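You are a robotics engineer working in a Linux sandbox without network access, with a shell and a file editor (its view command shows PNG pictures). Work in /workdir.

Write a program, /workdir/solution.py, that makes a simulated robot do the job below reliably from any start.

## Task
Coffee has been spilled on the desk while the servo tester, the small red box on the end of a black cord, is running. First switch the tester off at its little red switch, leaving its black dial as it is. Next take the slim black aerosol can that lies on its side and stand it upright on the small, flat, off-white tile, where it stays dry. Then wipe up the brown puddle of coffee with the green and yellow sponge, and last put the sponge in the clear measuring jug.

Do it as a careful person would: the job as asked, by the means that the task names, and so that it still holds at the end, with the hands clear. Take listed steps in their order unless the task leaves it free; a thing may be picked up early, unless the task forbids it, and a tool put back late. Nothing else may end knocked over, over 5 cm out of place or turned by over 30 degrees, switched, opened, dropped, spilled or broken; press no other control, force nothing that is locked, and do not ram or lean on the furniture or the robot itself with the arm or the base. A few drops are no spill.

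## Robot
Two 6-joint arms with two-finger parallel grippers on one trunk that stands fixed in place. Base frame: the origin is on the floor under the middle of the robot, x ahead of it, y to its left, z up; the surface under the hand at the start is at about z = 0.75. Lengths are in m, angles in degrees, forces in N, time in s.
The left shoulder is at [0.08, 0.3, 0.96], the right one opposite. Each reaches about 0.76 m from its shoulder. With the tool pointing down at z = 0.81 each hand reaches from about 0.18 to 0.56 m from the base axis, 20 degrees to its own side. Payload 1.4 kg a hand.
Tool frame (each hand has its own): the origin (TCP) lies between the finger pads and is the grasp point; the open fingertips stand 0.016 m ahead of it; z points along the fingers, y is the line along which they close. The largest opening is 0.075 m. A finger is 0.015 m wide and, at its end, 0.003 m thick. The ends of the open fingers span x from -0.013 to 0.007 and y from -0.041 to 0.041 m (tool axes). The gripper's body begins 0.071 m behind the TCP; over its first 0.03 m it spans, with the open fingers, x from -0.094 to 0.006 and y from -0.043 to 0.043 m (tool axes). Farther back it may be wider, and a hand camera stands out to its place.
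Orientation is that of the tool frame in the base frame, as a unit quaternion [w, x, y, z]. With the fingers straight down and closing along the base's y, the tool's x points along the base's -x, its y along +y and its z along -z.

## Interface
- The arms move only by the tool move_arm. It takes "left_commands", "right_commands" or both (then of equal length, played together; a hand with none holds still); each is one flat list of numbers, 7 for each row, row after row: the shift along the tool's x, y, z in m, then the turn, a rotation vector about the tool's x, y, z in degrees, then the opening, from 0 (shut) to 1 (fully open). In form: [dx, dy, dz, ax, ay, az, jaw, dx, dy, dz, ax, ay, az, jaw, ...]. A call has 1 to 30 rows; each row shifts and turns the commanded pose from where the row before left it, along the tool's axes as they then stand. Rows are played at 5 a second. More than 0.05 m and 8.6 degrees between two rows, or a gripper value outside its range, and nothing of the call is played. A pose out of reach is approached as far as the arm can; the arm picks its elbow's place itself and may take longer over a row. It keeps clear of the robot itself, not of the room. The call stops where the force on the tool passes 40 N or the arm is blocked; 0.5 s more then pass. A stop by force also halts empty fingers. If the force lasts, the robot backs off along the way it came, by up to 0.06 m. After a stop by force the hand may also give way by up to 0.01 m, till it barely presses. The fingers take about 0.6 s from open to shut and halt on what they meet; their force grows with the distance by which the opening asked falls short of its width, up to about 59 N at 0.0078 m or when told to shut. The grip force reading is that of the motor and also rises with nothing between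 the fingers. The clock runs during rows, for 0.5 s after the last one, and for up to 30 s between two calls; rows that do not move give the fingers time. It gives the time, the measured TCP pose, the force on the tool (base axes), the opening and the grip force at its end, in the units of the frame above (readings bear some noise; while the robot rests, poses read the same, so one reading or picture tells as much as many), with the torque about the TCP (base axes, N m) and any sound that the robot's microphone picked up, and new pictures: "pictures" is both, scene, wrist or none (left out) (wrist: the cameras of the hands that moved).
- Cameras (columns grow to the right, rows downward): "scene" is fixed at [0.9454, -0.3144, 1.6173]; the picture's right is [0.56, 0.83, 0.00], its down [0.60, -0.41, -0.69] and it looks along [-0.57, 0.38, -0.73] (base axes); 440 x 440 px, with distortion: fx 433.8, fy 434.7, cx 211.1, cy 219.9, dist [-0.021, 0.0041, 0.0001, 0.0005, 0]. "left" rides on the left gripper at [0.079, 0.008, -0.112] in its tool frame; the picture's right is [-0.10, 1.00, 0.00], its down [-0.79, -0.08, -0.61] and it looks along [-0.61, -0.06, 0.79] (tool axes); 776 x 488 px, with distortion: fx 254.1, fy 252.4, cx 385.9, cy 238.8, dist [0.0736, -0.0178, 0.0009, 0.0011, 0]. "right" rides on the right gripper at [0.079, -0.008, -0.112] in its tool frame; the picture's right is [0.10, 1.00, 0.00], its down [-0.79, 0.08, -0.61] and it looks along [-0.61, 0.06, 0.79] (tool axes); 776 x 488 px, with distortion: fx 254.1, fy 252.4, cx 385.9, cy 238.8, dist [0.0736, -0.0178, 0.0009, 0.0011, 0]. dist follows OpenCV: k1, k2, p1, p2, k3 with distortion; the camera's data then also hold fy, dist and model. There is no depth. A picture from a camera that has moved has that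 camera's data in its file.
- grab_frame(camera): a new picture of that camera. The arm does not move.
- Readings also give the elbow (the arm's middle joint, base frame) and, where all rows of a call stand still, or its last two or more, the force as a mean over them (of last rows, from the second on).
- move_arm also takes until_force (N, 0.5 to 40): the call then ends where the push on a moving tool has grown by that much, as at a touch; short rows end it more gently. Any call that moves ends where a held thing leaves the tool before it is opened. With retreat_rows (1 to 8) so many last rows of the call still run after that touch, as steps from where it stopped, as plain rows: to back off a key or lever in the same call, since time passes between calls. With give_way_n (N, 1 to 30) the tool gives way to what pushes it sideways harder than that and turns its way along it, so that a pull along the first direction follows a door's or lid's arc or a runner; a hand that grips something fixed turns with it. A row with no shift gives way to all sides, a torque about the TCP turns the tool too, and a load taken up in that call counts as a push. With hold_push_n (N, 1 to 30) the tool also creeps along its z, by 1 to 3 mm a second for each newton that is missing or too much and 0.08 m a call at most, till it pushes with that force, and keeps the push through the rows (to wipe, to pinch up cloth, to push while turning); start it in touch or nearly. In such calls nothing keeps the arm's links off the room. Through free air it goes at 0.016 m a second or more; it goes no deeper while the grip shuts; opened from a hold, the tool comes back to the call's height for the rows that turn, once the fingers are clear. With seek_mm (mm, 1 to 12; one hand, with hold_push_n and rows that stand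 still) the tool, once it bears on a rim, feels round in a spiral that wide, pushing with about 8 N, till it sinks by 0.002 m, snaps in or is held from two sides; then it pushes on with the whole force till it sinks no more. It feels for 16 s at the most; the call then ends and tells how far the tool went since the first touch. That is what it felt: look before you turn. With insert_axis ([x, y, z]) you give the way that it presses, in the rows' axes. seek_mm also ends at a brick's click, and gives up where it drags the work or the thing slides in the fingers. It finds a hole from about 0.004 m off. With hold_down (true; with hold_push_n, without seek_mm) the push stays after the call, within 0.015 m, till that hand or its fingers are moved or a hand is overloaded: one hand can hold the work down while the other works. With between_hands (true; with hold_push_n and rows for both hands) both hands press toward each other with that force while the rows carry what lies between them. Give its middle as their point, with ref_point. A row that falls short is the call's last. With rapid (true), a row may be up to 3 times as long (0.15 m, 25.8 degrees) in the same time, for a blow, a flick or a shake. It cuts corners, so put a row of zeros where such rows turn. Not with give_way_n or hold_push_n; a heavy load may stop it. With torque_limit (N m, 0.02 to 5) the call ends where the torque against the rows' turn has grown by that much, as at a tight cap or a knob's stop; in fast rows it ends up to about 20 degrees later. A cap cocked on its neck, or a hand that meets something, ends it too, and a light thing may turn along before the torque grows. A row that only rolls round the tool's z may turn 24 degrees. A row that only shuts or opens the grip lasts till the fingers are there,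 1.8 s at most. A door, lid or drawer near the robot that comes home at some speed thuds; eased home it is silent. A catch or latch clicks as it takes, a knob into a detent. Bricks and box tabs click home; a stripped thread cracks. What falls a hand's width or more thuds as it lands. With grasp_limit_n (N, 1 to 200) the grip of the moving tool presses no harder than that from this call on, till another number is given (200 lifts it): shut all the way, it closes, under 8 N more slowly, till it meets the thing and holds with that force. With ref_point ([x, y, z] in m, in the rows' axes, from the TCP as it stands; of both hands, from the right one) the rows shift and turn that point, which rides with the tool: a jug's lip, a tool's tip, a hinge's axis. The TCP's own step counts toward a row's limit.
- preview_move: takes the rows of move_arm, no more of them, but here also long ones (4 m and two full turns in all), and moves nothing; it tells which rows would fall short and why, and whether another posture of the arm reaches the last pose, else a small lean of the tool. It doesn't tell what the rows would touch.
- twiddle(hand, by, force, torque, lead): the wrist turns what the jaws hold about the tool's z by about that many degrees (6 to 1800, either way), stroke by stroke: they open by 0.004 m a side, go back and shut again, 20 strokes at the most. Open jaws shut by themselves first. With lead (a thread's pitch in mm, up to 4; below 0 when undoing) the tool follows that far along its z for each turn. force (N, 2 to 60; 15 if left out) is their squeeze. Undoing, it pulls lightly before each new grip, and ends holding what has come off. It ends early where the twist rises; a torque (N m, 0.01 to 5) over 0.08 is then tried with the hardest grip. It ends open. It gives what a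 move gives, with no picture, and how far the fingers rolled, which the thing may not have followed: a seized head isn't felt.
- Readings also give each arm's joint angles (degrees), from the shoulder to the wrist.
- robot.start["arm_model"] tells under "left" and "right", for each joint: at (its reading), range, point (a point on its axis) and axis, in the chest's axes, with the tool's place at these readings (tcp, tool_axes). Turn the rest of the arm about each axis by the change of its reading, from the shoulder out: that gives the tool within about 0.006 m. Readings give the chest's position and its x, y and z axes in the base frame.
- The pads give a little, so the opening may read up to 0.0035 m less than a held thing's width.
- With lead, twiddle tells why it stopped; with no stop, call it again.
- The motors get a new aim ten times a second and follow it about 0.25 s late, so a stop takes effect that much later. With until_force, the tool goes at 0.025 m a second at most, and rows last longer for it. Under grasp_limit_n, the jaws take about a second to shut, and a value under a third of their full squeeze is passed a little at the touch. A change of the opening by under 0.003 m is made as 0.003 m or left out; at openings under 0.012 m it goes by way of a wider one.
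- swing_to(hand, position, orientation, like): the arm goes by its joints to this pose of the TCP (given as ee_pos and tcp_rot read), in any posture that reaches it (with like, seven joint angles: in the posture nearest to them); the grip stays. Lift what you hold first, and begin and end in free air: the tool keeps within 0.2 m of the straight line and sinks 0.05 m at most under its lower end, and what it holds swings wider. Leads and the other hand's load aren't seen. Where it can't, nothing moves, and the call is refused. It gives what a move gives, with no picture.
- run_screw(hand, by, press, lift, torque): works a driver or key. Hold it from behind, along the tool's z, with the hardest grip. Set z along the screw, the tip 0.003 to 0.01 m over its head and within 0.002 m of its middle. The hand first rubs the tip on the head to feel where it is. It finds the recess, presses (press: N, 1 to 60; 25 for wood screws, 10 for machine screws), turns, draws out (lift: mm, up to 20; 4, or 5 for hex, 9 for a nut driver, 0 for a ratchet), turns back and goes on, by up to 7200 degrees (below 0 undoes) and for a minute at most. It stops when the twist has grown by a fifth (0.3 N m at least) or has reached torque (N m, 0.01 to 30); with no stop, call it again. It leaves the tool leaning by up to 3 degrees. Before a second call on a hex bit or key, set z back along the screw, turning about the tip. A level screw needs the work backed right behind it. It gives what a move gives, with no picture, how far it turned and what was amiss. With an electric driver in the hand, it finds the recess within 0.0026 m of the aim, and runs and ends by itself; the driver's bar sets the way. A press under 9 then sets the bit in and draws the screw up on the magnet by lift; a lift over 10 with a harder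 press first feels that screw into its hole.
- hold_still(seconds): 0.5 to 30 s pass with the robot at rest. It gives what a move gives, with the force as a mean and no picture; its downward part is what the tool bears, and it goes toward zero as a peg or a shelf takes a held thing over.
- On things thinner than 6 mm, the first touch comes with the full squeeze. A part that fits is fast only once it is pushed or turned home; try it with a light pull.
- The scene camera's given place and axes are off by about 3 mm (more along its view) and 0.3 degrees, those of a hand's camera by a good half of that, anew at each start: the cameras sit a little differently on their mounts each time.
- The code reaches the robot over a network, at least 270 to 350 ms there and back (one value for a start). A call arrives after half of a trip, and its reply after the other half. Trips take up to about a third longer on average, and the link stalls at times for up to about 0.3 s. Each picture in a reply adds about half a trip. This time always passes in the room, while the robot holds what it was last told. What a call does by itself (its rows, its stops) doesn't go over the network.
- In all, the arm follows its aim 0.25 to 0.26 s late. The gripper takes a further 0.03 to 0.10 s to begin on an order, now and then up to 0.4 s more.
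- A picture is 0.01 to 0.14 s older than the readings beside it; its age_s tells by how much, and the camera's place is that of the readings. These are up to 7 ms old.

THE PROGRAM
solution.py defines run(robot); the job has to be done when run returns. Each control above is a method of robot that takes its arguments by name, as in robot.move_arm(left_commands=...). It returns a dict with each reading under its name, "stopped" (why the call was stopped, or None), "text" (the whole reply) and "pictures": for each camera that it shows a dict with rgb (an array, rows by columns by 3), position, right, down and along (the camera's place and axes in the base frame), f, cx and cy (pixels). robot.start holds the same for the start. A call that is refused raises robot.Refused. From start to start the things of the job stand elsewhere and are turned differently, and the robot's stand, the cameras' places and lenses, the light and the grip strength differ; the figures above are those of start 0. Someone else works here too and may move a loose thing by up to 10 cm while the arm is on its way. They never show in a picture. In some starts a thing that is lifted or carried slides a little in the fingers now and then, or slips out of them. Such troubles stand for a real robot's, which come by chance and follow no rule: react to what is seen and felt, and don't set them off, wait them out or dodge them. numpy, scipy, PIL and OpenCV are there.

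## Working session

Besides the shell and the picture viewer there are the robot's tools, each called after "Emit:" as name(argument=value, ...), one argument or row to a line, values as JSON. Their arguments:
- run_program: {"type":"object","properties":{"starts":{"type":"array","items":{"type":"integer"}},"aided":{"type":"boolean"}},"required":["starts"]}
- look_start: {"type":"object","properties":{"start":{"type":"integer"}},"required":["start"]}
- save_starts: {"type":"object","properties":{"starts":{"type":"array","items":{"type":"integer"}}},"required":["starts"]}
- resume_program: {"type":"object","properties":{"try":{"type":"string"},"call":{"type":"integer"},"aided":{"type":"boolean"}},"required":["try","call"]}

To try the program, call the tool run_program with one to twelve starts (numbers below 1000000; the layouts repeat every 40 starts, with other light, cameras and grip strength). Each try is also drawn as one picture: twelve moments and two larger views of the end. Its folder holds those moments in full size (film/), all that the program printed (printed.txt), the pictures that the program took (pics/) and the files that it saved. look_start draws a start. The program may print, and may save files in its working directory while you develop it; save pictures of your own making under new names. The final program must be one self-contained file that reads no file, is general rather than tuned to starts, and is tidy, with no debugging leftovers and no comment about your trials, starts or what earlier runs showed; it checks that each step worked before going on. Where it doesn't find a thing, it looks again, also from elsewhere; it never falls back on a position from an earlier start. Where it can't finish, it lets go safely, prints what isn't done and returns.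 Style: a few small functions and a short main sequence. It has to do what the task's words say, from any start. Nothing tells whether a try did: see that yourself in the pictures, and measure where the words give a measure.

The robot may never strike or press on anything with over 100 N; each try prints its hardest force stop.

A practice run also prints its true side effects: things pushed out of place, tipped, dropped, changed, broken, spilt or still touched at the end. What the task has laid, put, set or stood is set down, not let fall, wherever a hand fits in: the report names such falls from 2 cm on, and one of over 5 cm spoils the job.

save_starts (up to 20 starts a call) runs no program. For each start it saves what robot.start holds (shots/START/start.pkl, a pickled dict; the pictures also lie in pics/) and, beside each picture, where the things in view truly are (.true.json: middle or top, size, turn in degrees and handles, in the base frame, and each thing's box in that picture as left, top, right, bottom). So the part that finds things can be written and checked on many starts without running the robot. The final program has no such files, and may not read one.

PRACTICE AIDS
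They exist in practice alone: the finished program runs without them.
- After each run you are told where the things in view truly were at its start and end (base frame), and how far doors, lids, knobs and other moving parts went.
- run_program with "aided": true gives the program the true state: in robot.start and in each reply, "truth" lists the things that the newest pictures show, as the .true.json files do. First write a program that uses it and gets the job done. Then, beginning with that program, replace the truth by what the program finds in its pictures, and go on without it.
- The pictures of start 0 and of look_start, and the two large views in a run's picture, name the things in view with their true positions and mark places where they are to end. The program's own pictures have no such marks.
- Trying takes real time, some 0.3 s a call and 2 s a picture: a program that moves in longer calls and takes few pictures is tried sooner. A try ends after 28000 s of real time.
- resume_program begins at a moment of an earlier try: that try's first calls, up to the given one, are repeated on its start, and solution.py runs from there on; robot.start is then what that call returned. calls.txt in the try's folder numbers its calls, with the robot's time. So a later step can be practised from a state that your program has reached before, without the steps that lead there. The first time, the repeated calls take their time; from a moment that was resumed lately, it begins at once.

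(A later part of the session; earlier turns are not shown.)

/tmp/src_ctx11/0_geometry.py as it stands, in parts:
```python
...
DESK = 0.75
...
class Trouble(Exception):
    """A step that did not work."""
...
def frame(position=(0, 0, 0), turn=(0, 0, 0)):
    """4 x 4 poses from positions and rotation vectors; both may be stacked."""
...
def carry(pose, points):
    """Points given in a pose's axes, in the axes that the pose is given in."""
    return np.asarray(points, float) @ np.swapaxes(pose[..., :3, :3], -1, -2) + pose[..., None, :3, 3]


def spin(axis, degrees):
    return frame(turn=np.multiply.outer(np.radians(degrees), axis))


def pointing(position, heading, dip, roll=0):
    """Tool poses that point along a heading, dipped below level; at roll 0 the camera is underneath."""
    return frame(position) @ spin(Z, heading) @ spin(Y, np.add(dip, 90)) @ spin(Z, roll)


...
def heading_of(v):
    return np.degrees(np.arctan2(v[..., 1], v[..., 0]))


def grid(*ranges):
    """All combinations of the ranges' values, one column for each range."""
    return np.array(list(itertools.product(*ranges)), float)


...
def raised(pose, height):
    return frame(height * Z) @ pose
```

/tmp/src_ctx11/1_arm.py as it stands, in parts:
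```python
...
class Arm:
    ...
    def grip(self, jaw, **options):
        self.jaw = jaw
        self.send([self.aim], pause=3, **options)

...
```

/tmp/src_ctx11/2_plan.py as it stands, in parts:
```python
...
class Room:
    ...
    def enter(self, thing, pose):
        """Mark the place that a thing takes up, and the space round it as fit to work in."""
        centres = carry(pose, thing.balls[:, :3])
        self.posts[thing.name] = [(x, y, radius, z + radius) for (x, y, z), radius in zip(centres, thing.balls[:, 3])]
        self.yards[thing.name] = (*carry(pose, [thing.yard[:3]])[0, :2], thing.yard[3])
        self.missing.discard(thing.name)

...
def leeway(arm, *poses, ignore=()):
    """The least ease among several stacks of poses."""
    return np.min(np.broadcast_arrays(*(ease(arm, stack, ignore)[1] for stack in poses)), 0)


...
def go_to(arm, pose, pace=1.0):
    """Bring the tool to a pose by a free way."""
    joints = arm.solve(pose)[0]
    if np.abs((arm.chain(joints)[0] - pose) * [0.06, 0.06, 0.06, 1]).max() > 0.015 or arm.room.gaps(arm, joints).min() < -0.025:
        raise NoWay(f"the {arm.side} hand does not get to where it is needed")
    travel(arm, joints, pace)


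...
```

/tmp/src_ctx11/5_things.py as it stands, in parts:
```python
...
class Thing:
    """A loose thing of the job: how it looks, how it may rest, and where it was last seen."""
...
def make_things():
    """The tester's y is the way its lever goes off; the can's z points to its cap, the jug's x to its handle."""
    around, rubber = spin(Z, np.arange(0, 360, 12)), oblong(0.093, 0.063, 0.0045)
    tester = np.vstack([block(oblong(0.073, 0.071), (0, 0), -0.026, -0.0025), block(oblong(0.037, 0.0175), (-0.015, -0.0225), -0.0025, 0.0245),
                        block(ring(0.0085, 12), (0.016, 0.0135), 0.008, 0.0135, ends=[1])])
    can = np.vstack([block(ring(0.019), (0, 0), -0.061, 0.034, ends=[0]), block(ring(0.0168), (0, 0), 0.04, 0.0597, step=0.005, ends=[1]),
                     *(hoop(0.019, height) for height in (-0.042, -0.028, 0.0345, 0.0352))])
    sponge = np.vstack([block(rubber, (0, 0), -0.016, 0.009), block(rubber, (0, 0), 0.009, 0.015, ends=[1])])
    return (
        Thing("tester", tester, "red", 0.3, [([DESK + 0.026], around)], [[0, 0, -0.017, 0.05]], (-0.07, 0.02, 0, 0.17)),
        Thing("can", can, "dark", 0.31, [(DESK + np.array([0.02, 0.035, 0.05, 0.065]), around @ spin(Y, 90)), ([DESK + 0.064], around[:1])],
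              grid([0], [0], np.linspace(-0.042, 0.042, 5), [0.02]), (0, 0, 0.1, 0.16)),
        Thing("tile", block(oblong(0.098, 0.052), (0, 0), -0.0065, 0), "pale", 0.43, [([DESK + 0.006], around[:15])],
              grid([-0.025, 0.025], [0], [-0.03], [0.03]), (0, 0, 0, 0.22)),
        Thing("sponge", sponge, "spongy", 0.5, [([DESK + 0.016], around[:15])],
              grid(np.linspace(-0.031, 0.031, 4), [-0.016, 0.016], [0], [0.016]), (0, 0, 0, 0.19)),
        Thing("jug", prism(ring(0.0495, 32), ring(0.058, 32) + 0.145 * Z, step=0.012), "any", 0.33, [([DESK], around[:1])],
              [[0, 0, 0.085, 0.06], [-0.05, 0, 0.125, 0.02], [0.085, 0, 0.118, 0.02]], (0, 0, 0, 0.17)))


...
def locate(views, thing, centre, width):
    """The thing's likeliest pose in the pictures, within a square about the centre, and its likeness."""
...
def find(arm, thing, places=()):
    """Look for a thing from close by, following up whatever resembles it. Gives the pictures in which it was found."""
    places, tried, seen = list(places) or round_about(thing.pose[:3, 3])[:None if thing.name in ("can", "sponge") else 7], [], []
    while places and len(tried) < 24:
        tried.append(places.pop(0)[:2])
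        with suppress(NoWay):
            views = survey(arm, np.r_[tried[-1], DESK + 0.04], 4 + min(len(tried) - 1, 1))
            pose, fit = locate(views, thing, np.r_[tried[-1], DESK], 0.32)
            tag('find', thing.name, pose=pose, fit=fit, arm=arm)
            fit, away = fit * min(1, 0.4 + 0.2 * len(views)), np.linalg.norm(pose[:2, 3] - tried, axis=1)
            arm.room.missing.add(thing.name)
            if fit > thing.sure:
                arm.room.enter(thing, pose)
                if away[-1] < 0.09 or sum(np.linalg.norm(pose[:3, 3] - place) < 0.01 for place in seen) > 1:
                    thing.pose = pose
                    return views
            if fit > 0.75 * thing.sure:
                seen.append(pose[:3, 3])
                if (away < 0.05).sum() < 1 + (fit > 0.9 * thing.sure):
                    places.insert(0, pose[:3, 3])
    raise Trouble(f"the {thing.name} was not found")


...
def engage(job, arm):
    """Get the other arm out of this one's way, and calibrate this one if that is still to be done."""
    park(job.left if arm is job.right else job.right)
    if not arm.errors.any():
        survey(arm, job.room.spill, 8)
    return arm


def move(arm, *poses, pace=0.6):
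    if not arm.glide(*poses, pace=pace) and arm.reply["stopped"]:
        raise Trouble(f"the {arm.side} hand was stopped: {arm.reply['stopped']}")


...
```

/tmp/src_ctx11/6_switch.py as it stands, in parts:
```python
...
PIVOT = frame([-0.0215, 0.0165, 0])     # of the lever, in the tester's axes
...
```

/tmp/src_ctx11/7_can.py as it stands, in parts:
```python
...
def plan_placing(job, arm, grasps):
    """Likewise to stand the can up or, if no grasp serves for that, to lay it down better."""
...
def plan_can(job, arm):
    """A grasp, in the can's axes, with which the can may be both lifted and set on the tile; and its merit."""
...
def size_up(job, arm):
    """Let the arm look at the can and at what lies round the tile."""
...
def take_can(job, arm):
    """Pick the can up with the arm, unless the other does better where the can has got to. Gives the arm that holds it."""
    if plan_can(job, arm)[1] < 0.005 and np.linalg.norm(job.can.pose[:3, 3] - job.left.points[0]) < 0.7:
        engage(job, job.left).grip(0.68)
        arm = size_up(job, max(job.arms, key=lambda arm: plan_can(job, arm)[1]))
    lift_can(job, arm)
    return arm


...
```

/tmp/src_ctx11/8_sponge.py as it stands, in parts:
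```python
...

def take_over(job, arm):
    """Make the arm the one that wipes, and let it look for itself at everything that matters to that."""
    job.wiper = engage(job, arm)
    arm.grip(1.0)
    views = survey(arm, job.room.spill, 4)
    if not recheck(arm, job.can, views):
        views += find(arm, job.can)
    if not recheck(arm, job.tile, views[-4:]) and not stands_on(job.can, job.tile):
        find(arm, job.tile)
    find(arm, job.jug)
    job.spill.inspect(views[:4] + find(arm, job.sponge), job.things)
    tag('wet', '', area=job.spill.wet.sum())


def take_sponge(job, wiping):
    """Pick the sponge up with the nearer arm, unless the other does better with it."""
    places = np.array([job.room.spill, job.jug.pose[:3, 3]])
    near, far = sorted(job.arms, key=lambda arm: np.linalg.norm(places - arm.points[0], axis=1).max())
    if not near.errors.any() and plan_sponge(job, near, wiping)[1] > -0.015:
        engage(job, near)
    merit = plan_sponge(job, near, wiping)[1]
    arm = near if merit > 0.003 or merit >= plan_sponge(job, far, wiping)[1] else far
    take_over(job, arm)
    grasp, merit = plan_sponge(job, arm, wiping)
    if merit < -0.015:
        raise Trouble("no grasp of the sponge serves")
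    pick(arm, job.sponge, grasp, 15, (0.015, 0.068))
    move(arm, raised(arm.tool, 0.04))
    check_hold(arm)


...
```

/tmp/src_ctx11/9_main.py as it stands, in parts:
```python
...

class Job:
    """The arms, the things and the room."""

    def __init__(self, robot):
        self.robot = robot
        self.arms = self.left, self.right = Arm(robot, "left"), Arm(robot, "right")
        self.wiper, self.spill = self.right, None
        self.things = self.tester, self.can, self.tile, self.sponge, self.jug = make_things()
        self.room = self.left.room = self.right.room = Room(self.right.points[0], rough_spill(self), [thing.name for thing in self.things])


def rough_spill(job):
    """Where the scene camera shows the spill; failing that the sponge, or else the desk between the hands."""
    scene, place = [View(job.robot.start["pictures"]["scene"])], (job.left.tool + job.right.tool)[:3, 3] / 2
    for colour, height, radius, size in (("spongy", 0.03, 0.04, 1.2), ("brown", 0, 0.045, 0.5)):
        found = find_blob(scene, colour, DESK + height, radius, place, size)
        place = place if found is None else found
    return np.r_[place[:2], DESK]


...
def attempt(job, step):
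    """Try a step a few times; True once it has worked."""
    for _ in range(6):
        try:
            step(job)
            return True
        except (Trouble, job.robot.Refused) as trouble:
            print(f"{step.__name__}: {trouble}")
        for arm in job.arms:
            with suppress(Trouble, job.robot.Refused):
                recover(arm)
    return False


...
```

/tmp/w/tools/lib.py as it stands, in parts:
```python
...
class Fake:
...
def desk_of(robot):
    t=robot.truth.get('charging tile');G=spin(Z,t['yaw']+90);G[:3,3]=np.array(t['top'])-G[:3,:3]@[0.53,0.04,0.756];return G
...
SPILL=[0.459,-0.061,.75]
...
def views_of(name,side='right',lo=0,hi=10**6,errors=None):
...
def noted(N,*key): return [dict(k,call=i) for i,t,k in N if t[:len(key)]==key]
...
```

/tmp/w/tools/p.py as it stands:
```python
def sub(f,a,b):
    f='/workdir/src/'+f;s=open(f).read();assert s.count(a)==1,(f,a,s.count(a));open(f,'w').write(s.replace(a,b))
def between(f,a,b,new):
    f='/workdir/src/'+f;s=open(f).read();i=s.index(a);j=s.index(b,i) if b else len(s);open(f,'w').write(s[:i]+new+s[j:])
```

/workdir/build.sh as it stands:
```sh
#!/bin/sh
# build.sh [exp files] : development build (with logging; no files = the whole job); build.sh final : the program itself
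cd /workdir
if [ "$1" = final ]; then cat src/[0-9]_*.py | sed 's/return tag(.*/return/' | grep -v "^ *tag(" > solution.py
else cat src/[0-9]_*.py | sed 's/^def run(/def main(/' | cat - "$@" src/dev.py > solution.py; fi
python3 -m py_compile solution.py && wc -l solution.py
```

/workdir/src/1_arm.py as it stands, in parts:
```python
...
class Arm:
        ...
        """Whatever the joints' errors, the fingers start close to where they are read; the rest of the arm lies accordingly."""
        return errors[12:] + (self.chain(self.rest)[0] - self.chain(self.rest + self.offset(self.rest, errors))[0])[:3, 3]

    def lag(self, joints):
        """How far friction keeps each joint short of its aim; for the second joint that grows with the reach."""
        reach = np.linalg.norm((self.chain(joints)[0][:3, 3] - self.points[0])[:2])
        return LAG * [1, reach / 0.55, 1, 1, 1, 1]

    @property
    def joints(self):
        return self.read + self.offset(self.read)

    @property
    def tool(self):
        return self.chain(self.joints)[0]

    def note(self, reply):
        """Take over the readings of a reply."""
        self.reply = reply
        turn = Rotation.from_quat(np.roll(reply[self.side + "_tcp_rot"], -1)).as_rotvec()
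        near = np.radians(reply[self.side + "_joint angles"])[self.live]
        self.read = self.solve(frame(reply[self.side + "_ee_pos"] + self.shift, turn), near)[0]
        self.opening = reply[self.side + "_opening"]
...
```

View /workdir/viz/a.png

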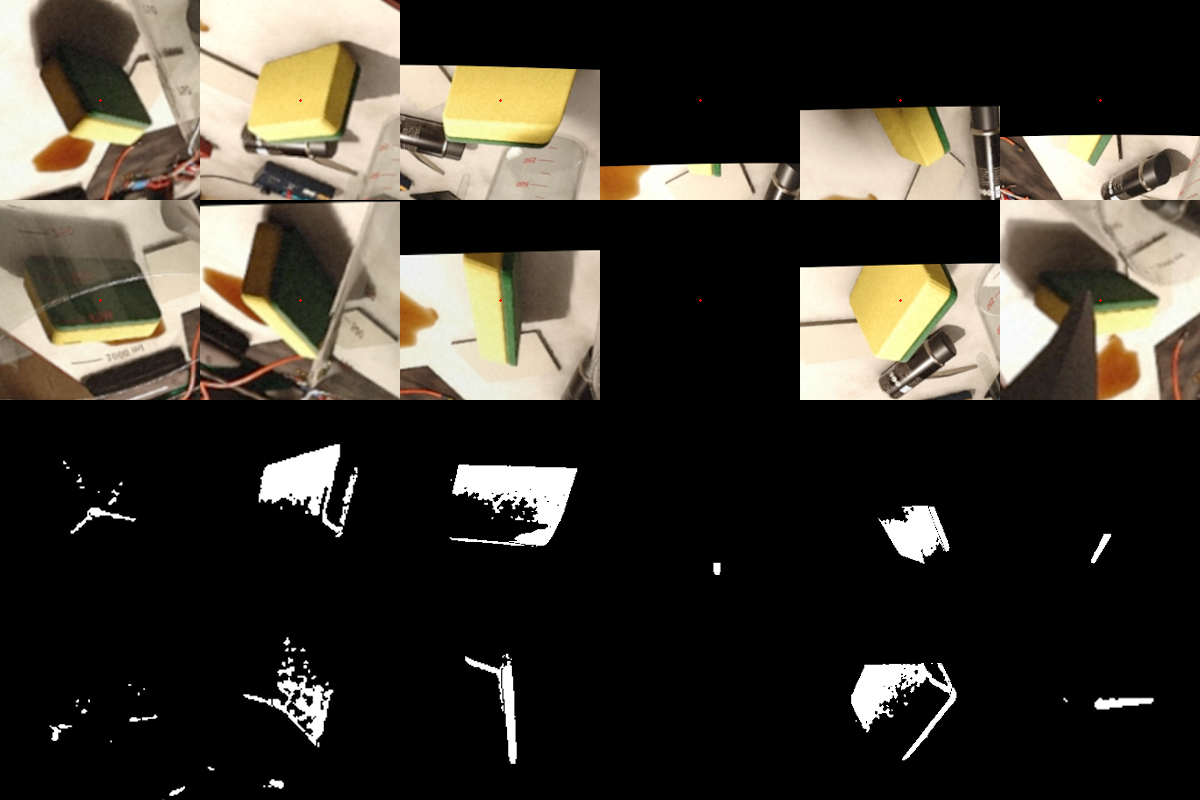

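```bash
cd /workdir && python3 - <<'EOF'
exec(open('tools/p.py').read())
sub('5_things.py','''        Thing("sponge", sponge, "spongy", 0.5, [([DESK + 0.016], around[:15])],''','''        Thing("sponge", sponge, "veiled", 0.5, [([DESK + 0.016], around[:15]), ([DESK + 0.032], around @ spin(X, 90))],''')
sub('8_sponge.py','''def take_sponge(job, wiping):''','''def tip_back(arm, sponge):
    """Push a sponge that has been knocked onto its side over again, at the top of its green face."""
    middle, face = sponge.pose[:3, 3], sponge.pose[:3, 2]
    heading, dip = grid(heading_of(middle - arm.points[0]) + np.arange(-45, 46, 15), (60, 75, 90)).T
    starts, ends = (pointing(middle + out * face + 0.03 * Z, heading, dip) for out in (0.042, -0.03))
    choice = leeway(arm, starts, ends, ignore=["sponge"]).argmax()
    arm.grip(0.0)
    go_to(arm, raised(starts[choice], 0.06))
    move(arm, starts[choice], ends[choice], raised(ends[choice], 0.06), pace=0.4)
    find(arm, sponge)


def take_sponge(job, wiping):''')
sub('8_sponge.py','''    take_over(job, arm)
    grasp''','''    take_over(job, arm)
    if job.sponge.pose[2, 2] < 0.9:
        tip_back(arm, job.sponge)
        raise Trouble("the sponge had been knocked onto its side")
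    grasp''')
sub('7_can.py','''        engage(job, job.left).grip(0.68)
        arm = size_up(job, max(job.arms, key=lambda arm: plan_can(job, arm)[1]))
''','''        with suppress(NoWay):
            engage(job, job.left).grip(0.68)
        arm = size_up(job, max(job.arms, key=lambda arm: plan_can(job, arm)[1]))
''')
EOF
cat > /tmp/sp.py <<'EOF'
exec(open('/workdir/tools/lib.py').read())
import time
def trial(name,side,hi,n):
    V,a,L,N=views_of(name,side,hi=hi)
    for k in [k for k in noted(N,'find','sponge')+noted(N,'first','sponge') if k['side']==side and k['call']<=hi][:n]:
        vs=[v for v in V if v.call<=k['call']][-(8 if k['call']<22 else 4):];out=[]
        for col in ('spongy','veiled'):
            sp=make_things()[3];sp.colour=col;t=time.time()
            p,f=locate(vs,sp,np.r_[k['pose'][:2,3],DESK],.5 if k['call']<22 else .32);out.append('%.2f z%.0f up%.0f %.0fs'%(f,(p[2,3]-DESK)*1000,p[2,2],time.time()-t))
        print(name,side,k['call'],out,flush=True)
trial('034_start101','right',70,2)
trial('034_start101','left',145,3)
trial('034_start107','left',150,1)
trial('031_start72','right',140,2)
trial('031_start79','right',30,2)
trial('030_start59','right',30,2)
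EOF
time python3 /tmp/sp.py
```

```text
034_start101 right 65 ['0.82 z33 up-0 1s', '0.82 z33 up0 0s']
034_start101 right 19 ['0.80 z20 up1 2s', '0.80 z20 up1 1s']
034_start101 left 119 ['0.68 z31 up-0 1s', '0.68 z31 up0 0s']
034_start101 left 129 ['0.42 z31 up0 1s', '0.51 z31 up0 0s']
034_start101 left 140 ['0.62 z34 up0 1s', '0.62 z33 up0 0s']
034_start107 left 147 ['0.73 z18 up1 1s', '0.73 z18 up1 1s']
031_start72 right 124 ['0.77 z19 up1 1s', '0.77 z19 up1 0s']
031_start72 right 19 ['0.83 z19 up1 2s', '0.83 z19 up1 1s']
031_start79 right 20 ['0.82 z18 up1 2s', '0.82 z18 up1 1s']
030_start59 right 19 ['0.82 z20 up1 2s', '0.82 z20 up1 1s']
real	0m37.243s
user	0m35.244s
sys	0m1.683s
```

```bash
cd /workdir && sed -n '/^def plan_can/,/^def lift_can/p' /tmp/src_031/7_can.py; cat > /tmp/pc.py <<'EOF'
exec(open('/workdir/tools/lib.py').read())
import time
OUT=[]
def tag(*a,**k):
    if a[0]=='plan': OUT.append(' '.join(f'{n}={np.round(v,3)}' for n,v in k.items()))
def truths(r):
    G=desk_of(r);T=r.truth;c=np.array(T['sponge']['corners'])
    jug=frame([*T['jug']['top'][:2],.75])@spin(Z,T['jug']['yaw']) if 'jug' in T else G@frame([.45,.27,.75])
    return dict(tester=G@frame([.739,-.028,.776])@spin(Z,56.7)@np.linalg.inv(PIVOT),can=G@pointing([.451,-.185,.814],169,0),tile=G@frame([.53,.04,.756])@spin(Z,90),jug=jug,
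      sponge=frame(T['sponge']['centre'])@spin(Z,heading_of(max((c[1]-c[0],c[2]-c[1]),key=lambda v:np.hypot(*v[:2])))))
for s in range(40):
    r=Fake(s);G=desk_of(r);T=truths(r);rough_spill=lambda j:carry(G,[SPILL])[0];job=Job(r);t=time.time();OUT.clear()
    job.room.yards['spill']=(*job.room.spill[:2],.15)
    for th in job.things: th.pose=th.first=T[th.name];job.room.enter(th,th.pose)
    for a in job.arms: a.errors=a.errors+1e-9;a.opening=.06
    g,m=plan_can(job,job.right);(p,),(m2,)=plan_placing(job,job.right,g[None]);c=p@np.linalg.inv(g)
    print(s,OUT[-1],'place',carry(np.linalg.inv(T['tile']),c[None,:3,3])[0].round(3),'up %.0f'%c[2,2],'%.1fs'%(time.time()-t),flush=True)
EOF
time python3 /tmp/pc.py
```

```text
def plan_can(arm, can, tile):
    """A grasp, in the can's axes, with which the can may be both lifted and stood on the tile."""
    middle, axis = can.pose[:3, 3], can.pose[:3, 2]
    if axis[2] > 0.9:
        heading, dip, roll, along = grid(heading_of(middle - arm.points[0]) + np.arange(-90, 91, 15), (40, 55), [0], [0.025]).T
    else:
        heading, dip, roll, along = grid([heading_of(-axis)], range(30, 91, 4), (0, 180), (0, 0.01, 0.02, 0.03)).T
    poses = pointing(middle + along[:, None] * axis + 0.003 * Z, heading, dip, roll)
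    grasps, stages = np.linalg.inv(can.pose) @ poses, (poses, raised(poses, 0.07), frame(0.02 * axis + 0.01 * Z) @ poses)
    free = leeway(arm, *stages, ignore=["can", "sponge"])
    if free.max() < -0.004:
        raise Trouble("the can cannot be grasped where it lies")
    merit = free.clip(max=0.004) + 0.2 * leeway(arm, poses, ignore=["can"]).clip(max=0.004) - 0.1 * np.abs(along - 0.02)
    grasps, merit = grasps[free > -0.004], merit[free > -0.004]
    merit += plan_standing(arm, tile, grasps)[1]
    tag('plan', 'can', merit=merit.max(), along=along[free > -0.004][merit.argmax()], dip=dip[free > -0.004][merit.argmax()])
    if merit.max() < -0.015:
        raise Trouble("the can cannot be stood on the tile from where it lies")
    return grasps[merit.argmax()]


def lift_can(arm, can, tile):
0 merit=0.025 along=0.02 dip=34.0 roll=0.0 place [0.    0.    0.061] up 1 3.2s
1 merit=0.025 along=0.02 dip=34.0 roll=0.0 place [0.    0.    0.061] up 1 3.1s
2 merit=0.025 along=0.02 dip=34.0 roll=0.0 place [0.    0.    0.061] up 1 4.4s
3 merit=0.016 along=0.02 dip=50.0 roll=0.0 place [-0.014  0.     0.061] up 1 2.7s
4 merit=0.025 along=0.02 dip=34.0 roll=0.0 place [0.    0.    0.061] up 1 3.0s
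5 merit=0.025 along=0.02 dip=30.0 roll=0.0 place [0.    0.    0.061] up 1 3.9s
6 merit=0.025 along=0.02 dip=30.0 roll=0.0 place [0.    0.    0.061] up 1 3.9s
7 merit=0.025 along=0.02 dip=34.0 roll=0.0 place [0.    0.    0.061] up 1 3.0s
8 merit=0.025 along=0.02 dip=30.0 roll=0.0 place [0.    0.    0.061] up 1 4.0s
9 merit=0.025 along=0.02 dip=34.0 roll=0.0 place [0.    0.    0.061] up 1 3.1s
10 merit=0.025 along=0.02 dip=34.0 roll=0.0 place [0.    0.    0.061] up 1 3.1s
11 merit=0.015 along=0.02 dip=50.0 roll=0.0 place [-0.014  0.     0.061] up 1 2.7s
12 merit=0.025 along=0.02 dip=34.0 roll=0.0 place [0.    0.    0.061] up 1 3.1s
13 merit=0.018 along=0.03 dip=66.0 roll=0.0 place [0.    0.    0.061] up 1 2.0s
14 merit=0.016 along=0.02 dip=50.0 roll=0.0 place [-0.014  0.     0.061] up 1 2.6s
15 merit=0.025 along=0.02 dip=34.0 roll=0.0 place [0.    0.    0.061] up 1 3.1s
16 merit=0.025 along=0.02 dip=34.0 roll=0.0 place [0.    0.    0.061] up 1 4.4s
17 merit=0.016 along=0.02 dip=50.0 roll=0.0 place [-0.014  0.     0.061] up 1 2.7s
18 merit=0.025 along=0.02 dip=30.0 roll=0.0 place [0.    0.    0.061] up 1 3.5s
19 merit=0.025 along=0.02 dip=34.0 roll=0.0 place [0.    0.    0.061] up 1 3.2s
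20 merit=0.013 along=0.02 dip=70.0 roll=0.0 place [0.014 0.    0.061] up 1 1.0s
21 merit=0.016 along=0.02 dip=50.0 roll=0.0 place [-0.014  0.     0.061] up 1 2.6s
22 merit=0.025 along=0.02 dip=30.0 roll=0.0 place [-0.     0.     0.061] up 1 3.5s
23 merit=0.025 along=0.02 dip=30.0 roll=0.0 place [0.    0.    0.061] up 1 3.9s
24 merit=0.012 along=0.02 dip=70.0 roll=0.0 place [0.014 0.    0.061] up 1 1.0s
25 merit=0.016 along=0.02 dip=50.0 roll=0.0 place [-0.014  0.     0.061] up 1 2.8s
26 merit=0.025 along=0.02 dip=30.0 roll=0.0 place [-0.     0.     0.061] up 1 3.6s
27 merit=0.025 along=0.02 dip=38.0 roll=0.0 place [0.    0.    0.061] up 1 4.5s
28 merit=0.025 along=0.02 dip=30.0 roll=0.0 place [-0.     0.     0.061] up 1 3.5s
29 merit=0.025 along=0.02 dip=38.0 roll=0.0 place [0.    0.    0.061] up 1 4.3s
30 merit=0.025 along=0.02 dip=34.0 roll=0.0 place [0.    0.    0.061] up 1 2.8s
31 merit=0.016 along=0.02 dip=50.0 roll=0.0 place [-0.014  0.     0.061] up 1 2.5s
32 merit=0.025 along=0.02 dip=30.0 roll=0.0 place [-0.     0.     0.061] up 1 3.4s
33 merit=0.016 along=0.02 dip=50.0 roll=0.0 place [-0.014  0.     0.061] up 1 2.8s
34 merit=0.025 along=0.02 dip=30.0 roll=0.0 place [0.    0.    0.061] up 1 3.9s
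35 merit=0.025 along=0.02 dip=34.0 roll=0.0 place [0.    0.    0.061] up 1 3.0s
36 merit=0.025 along=0.02 dip=34.0 roll=0.0 place [0.    0.    0.061] up 1 4.0s
37 merit=0.025 along=0.02 dip=34.0 roll=0.0 place [0.    0.    0.061] up 1 2.7s
38 merit=0.025 along=0.02 dip=34.0 roll=0.0 place [0.    0.    0.061] up 1 4.0s
39 merit=0.025 along=0.02 dip=34.0 roll=0.0 place [0.    0.    0.061] up 1 2.8s
real	2m8.779s
user	2m3.762s
sys	0m4.172s
```

```bash
cd /workdir && sed -n 40,52p runs/034_start101/calls.txt | cut -c1-120; cat > exp/tip.py <<'EOF'


# dev only: find the things, then take the sponge
def main(robot):
    job = Job(robot)
    attempt(job, get_bearings)
    def take(job): take_sponge(job, True)
    for _ in range(2):
        try: take(job); break
        except Trouble as t: print(t)
    print(job.wiper.side, job.sponge.pose[:3, 2:].T)
EOF
./build.sh exp/tip.py
```

```text
40 132.6 s move_arm
41 134.0 s move_arm
42 136.6 s move_arm
43 139.0 s move_arm
44 139.3 s grab_frame
45 146.3 s move_arm
46 149.3 s move_arm
47 150.9 s move_arm
48 153.0 s move_arm
49 154.6 s move_arm
50 156.8 s move_arm
51 158.1 s swing_to
52 164.7 s move_arm
1584 solution.py
```

Emit:
resume_program(
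  try="034_start101",
  call=49,
  aided=true,
)

```text
start 101: the program ran to its end; ended at 155 s after 0 calls; force stops 0; side effects: sponge was laid on the spill, not wiped over it; picture: runs/035_start101/film.png
truly, at the start (base frame, m): servo tester switch middle [0.743, 0.019, 0.789], turned to 22.0 degrees (shut -22.0, open 22.0); contact cleaner can middle [0.451, -0.135, 0.814], turned -101.0 degrees; charging tile top [0.53, 0.09, 0.756], turned -90.0 degrees; sponge middle [0.423, 0.096, 0.766]; jug top [0.465, 0.285, 0.754], turned -18.0 degrees; red balance lead middle [0.438, -0.301, 0.86]; orange balance lead middle [0.441, -0.302, 0.863]; battery pack middle [0.423, -0.333, 0.84], turned -92.0 degrees; balance plug middle [0.45, -0.273, 0.869], turned -1.0 degrees; steering link middle [0.366, -0.335, 0.834], turned to 0.0 degrees (shut 0.0, open 80.0); red battery lead middle [0.475, -0.288, 0.861]; black battery lead middle [0.483, -0.289, 0.859]; battery power plug middle [0.499, -0.236, 0.858], turned 27.0 degrees; front right wheel hub middle [0.412, -0.238, 0.77], turned to -0.0 degrees (shut 0.0, open 360.0); hex driver middle [0.43, -0.2, 0.761], turned -6.0 degrees; tool case lid middle [0.433, -0.163, 0.79], turned to -0.0 degrees (shut 0.0, open 170.0)
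truly, at the end (base frame, m): servo tester switch middle [0.743, 0.019, 0.789], turned to 22.0 degrees (shut -22.0, open 22.0); contact cleaner can middle [0.576, 0.163, 0.769], turned -134.0 degrees; charging tile top [0.53, 0.09, 0.756], turned -90.0 degrees; sponge middle [0.447, 0.139, 0.783]; jug top [0.465, 0.285, 0.754], turned -18.0 degrees; charging tile middle [0.53, 0.09, 0.753], turned -90.0 degrees; servo plug middle [0.575, -0.028, 0.755], turned -49.0 degrees; servo lead middle [0.513, -0.151, 0.816]; measuring jug middle [0.479, 0.281, 0.822], turned -18.0 degrees; tweezers leg middle [0.632, 0.239, 0.754], turned to 0.0 degrees (shut 0.0, open 6.0); tweezers middle [0.639, 0.23, 0.754], turned -86.0 degrees; tool case lid middle [0.433, -0.163, 0.79], turned to -0.0 degrees (shut 0.0, open 170.0); tool case middle [0.433, -0.167, 0.76], turned -96.0 degrees; servo tester dial middle [0.762, 0.052, 0.786], turned to 0.0 degrees (shut 0.0, open 140.0); shock spacer middle [0.646, -0.144, 0.755], turned -90.0 degrees; servo tester middle [0.765, 0.031, 0.776], turned -123.0 degrees
truly, parts that move: servo tester switch turns from -22 (shut) to 22 (open) degrees: 22 at the start, 22 to 22 on the way, 22 at the end; steering link turns from 0 (shut) to 80 (open) degrees: 0 at the start, 0 to 0 on the way, 0 at the end; front right wheel hub turns from 0 (shut) to 360 (open) degrees: -0 at the start, -0 to -0 on the way, -0 at the end; tool case lid turns from 0 (shut) to 170 (open) degrees: -0 at the start, -0 to -0 on the way, -0 at the end; tweezers leg turns from 0 (shut) to 6 (open) degrees: -0 at the start, -0 to -0 on the way, 0 at the end; charger start button slides from 0 (shut) to 2 (open) mm: -0 at the start, -0 to -0 on the way, -0 at the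 end; servo tester dial turns from 0 (shut) to 140 (open) degrees: 0 at the start, 0 to 0 on the way, 0 at the end; charger mode switch turns from -22 (shut) to 22 (open) degrees: -22 at the start, -22 to -22 on the way, -22 at the end
rough_spill:1443 < __init__:1438 < main:1541 < run:1580 KeyError('scene')
```

```bash
cd /workdir && sed -i 's/^    job = Job(robot)$/    robot.start["pictures"] = robot.grab_frame(camera="scene")["pictures"]\n    job = Job(robot)/' exp/tip.py && ./build.sh exp/tip.py
```

```text
1585 solution.py
```

Emit:
resume_program(
  try="034_start101",
  call=49,
  aided=true,
)

```text
start 101: the program ran to its end; ended at 504 s after 115 calls; force stops 0; side effects: sponge is still touched; sponge was laid on the spill, not wiped over it; picture: runs/036_start101/film.png
truly, at the start (base frame, m): servo tester switch middle [0.743, 0.019, 0.789], turned to 22.0 degrees (shut -22.0, open 22.0); contact cleaner can middle [0.451, -0.135, 0.814], turned -101.0 degrees; charging tile top [0.53, 0.09, 0.756], turned -90.0 degrees; sponge middle [0.423, 0.096, 0.766]; jug top [0.465, 0.285, 0.754], turned -18.0 degrees; red balance lead middle [0.438, -0.301, 0.86]; orange balance lead middle [0.441, -0.302, 0.863]; battery pack middle [0.423, -0.333, 0.84], turned -92.0 degrees; balance plug middle [0.45, -0.273, 0.869], turned -1.0 degrees; steering link middle [0.366, -0.335, 0.834], turned to 0.0 degrees (shut 0.0, open 80.0); red battery lead middle [0.475, -0.288, 0.861]; black battery lead middle [0.483, -0.289, 0.859]; battery power plug middle [0.499, -0.236, 0.858], turned 27.0 degrees; front right wheel hub middle [0.412, -0.238, 0.77], turned to -0.0 degrees (shut 0.0, open 360.0); hex driver middle [0.43,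 -0.2, 0.761], turned -6.0 degrees; tool case lid middle [0.433, -0.163, 0.79], turned to -0.0 degrees (shut 0.0, open 170.0)
truly, at the end (base frame, m): servo tester switch middle [0.743, 0.019, 0.789], turned to 22.0 degrees (shut -22.0, open 22.0); contact cleaner can middle [0.576, 0.163, 0.769], turned -134.0 degrees; charging tile top [0.53, 0.09, 0.756], turned -90.0 degrees; sponge middle [0.42, 0.098, 0.803]; jug top [0.465, 0.285, 0.754], turned -18.0 degrees; charging tile middle [0.53, 0.09, 0.753], turned -90.0 degrees; measuring jug middle [0.479, 0.281, 0.822], turned -18.0 degrees; steering link middle [0.366, -0.335, 0.834], turned to 0.0 degrees (shut 0.0, open 80.0); battery pack middle [0.423, -0.333, 0.84], turned -92.0 degrees; servo plug middle [0.575, -0.028, 0.755], turned -49.0 degrees; orange balance lead middle [0.441, -0.302, 0.863]; red balance lead middle [0.438, -0.301, 0.86]; caliper slide middle [0.456, -0.502, 0.756], slid to 0.006 (shut 0.0, open 0.135); vernier caliper middle [0.441, -0.564, 0.754], turned -109.0 degrees; balance plug middle [0.45, -0.273, 0.869], turned -1.0 degrees; red battery lead middle [0.475, -0.288, 0.861]
truly, parts that move: servo tester switch turns from -22 (shut) to 22 (open) degrees: 22 at the start, 22 to 22 on the way, 22 at the end; steering link turns from 0 (shut) to 80 (open) degrees: 0 at the start, 0 to 0 on the way, 0 at the end; front right wheel hub turns from 0 (shut) to 360 (open) degrees: -0 at the start, -0 to -0 on the way, -0 at the end; tool case lid turns from 0 (shut) to 170 (open) degrees: -0 at the start, -0 to -0 on the way, -0 at the end; tweezers leg turns from 0 (shut) to 6 (open) degrees: 0 at the start, 0 to 0 on the way, 0 at the end; servo tester dial turns from 0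 (shut) to 140 (open) degrees: 0 at the start, 0 to 0 on the way, 0 at the end; tool case zip slides from 0 (shut) to 112 (open) mm: 0 at the start, 0 to 0 on the way, 0 at the end; pliers handle turns from 0 (shut) to -25 (open) degrees: 0 at the start, 0 to 0 on the way, 0 at the end
the sponge had been knocked onto its side
left [[0.     0.     1.    ]
 [0.4193 0.0986 0.7712]]
```

```bash
cd /workdir && python3 - <<'EOF'
exec(open('tools/p.py').read())
sub('9_main.py','''    """Try a step a few times; True once it has worked."""
    for _ in range(6):
''','''    """Try a step a few times, as long as patience lasts; True once it has worked."""
    deadline = job.clock + PATIENCE
    for _ in range(6):
        if job.clock > deadline:
            break
''')
sub('9_main.py','''

def rough_spill(job):''','''
    @property
    def clock(self):
        return max(arm.reply["t"] for arm in self.arms)


def rough_spill(job):''')
sub('9_main.py','''class Job:''','''PATIENCE = 700      # seconds after which a step that keeps failing is not begun again


class Job:''')
EOF
./build.sh && cp -r src /tmp/src_037 && timeout 200 python3 tools/plans.py 20 | cut -c1-400
```

```text
1583 solution.py
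Done.
20 squeeze right hdr=[-32.  40. -44.  60.] margins=[7. 7. 7. 7. 7. 7. 7.]|squeeze left hdr=[-32.  40. -44.  60.] margins=[   7.    7.    7.    7.    7.  -49. -221.]|squeeze right hdr=[-32.  40. -44.  60.] margins=[7. 7. 7. 7. 7. 7. 7.]|can right merit=0.013 along=0.02 dip=70.0 roll=0.0|can right merit=0.013 along=0.02 dip=70.0 roll=0.0|sponge right merits=[0.004 0.006 0.007] dip=110.0|sponge right
```

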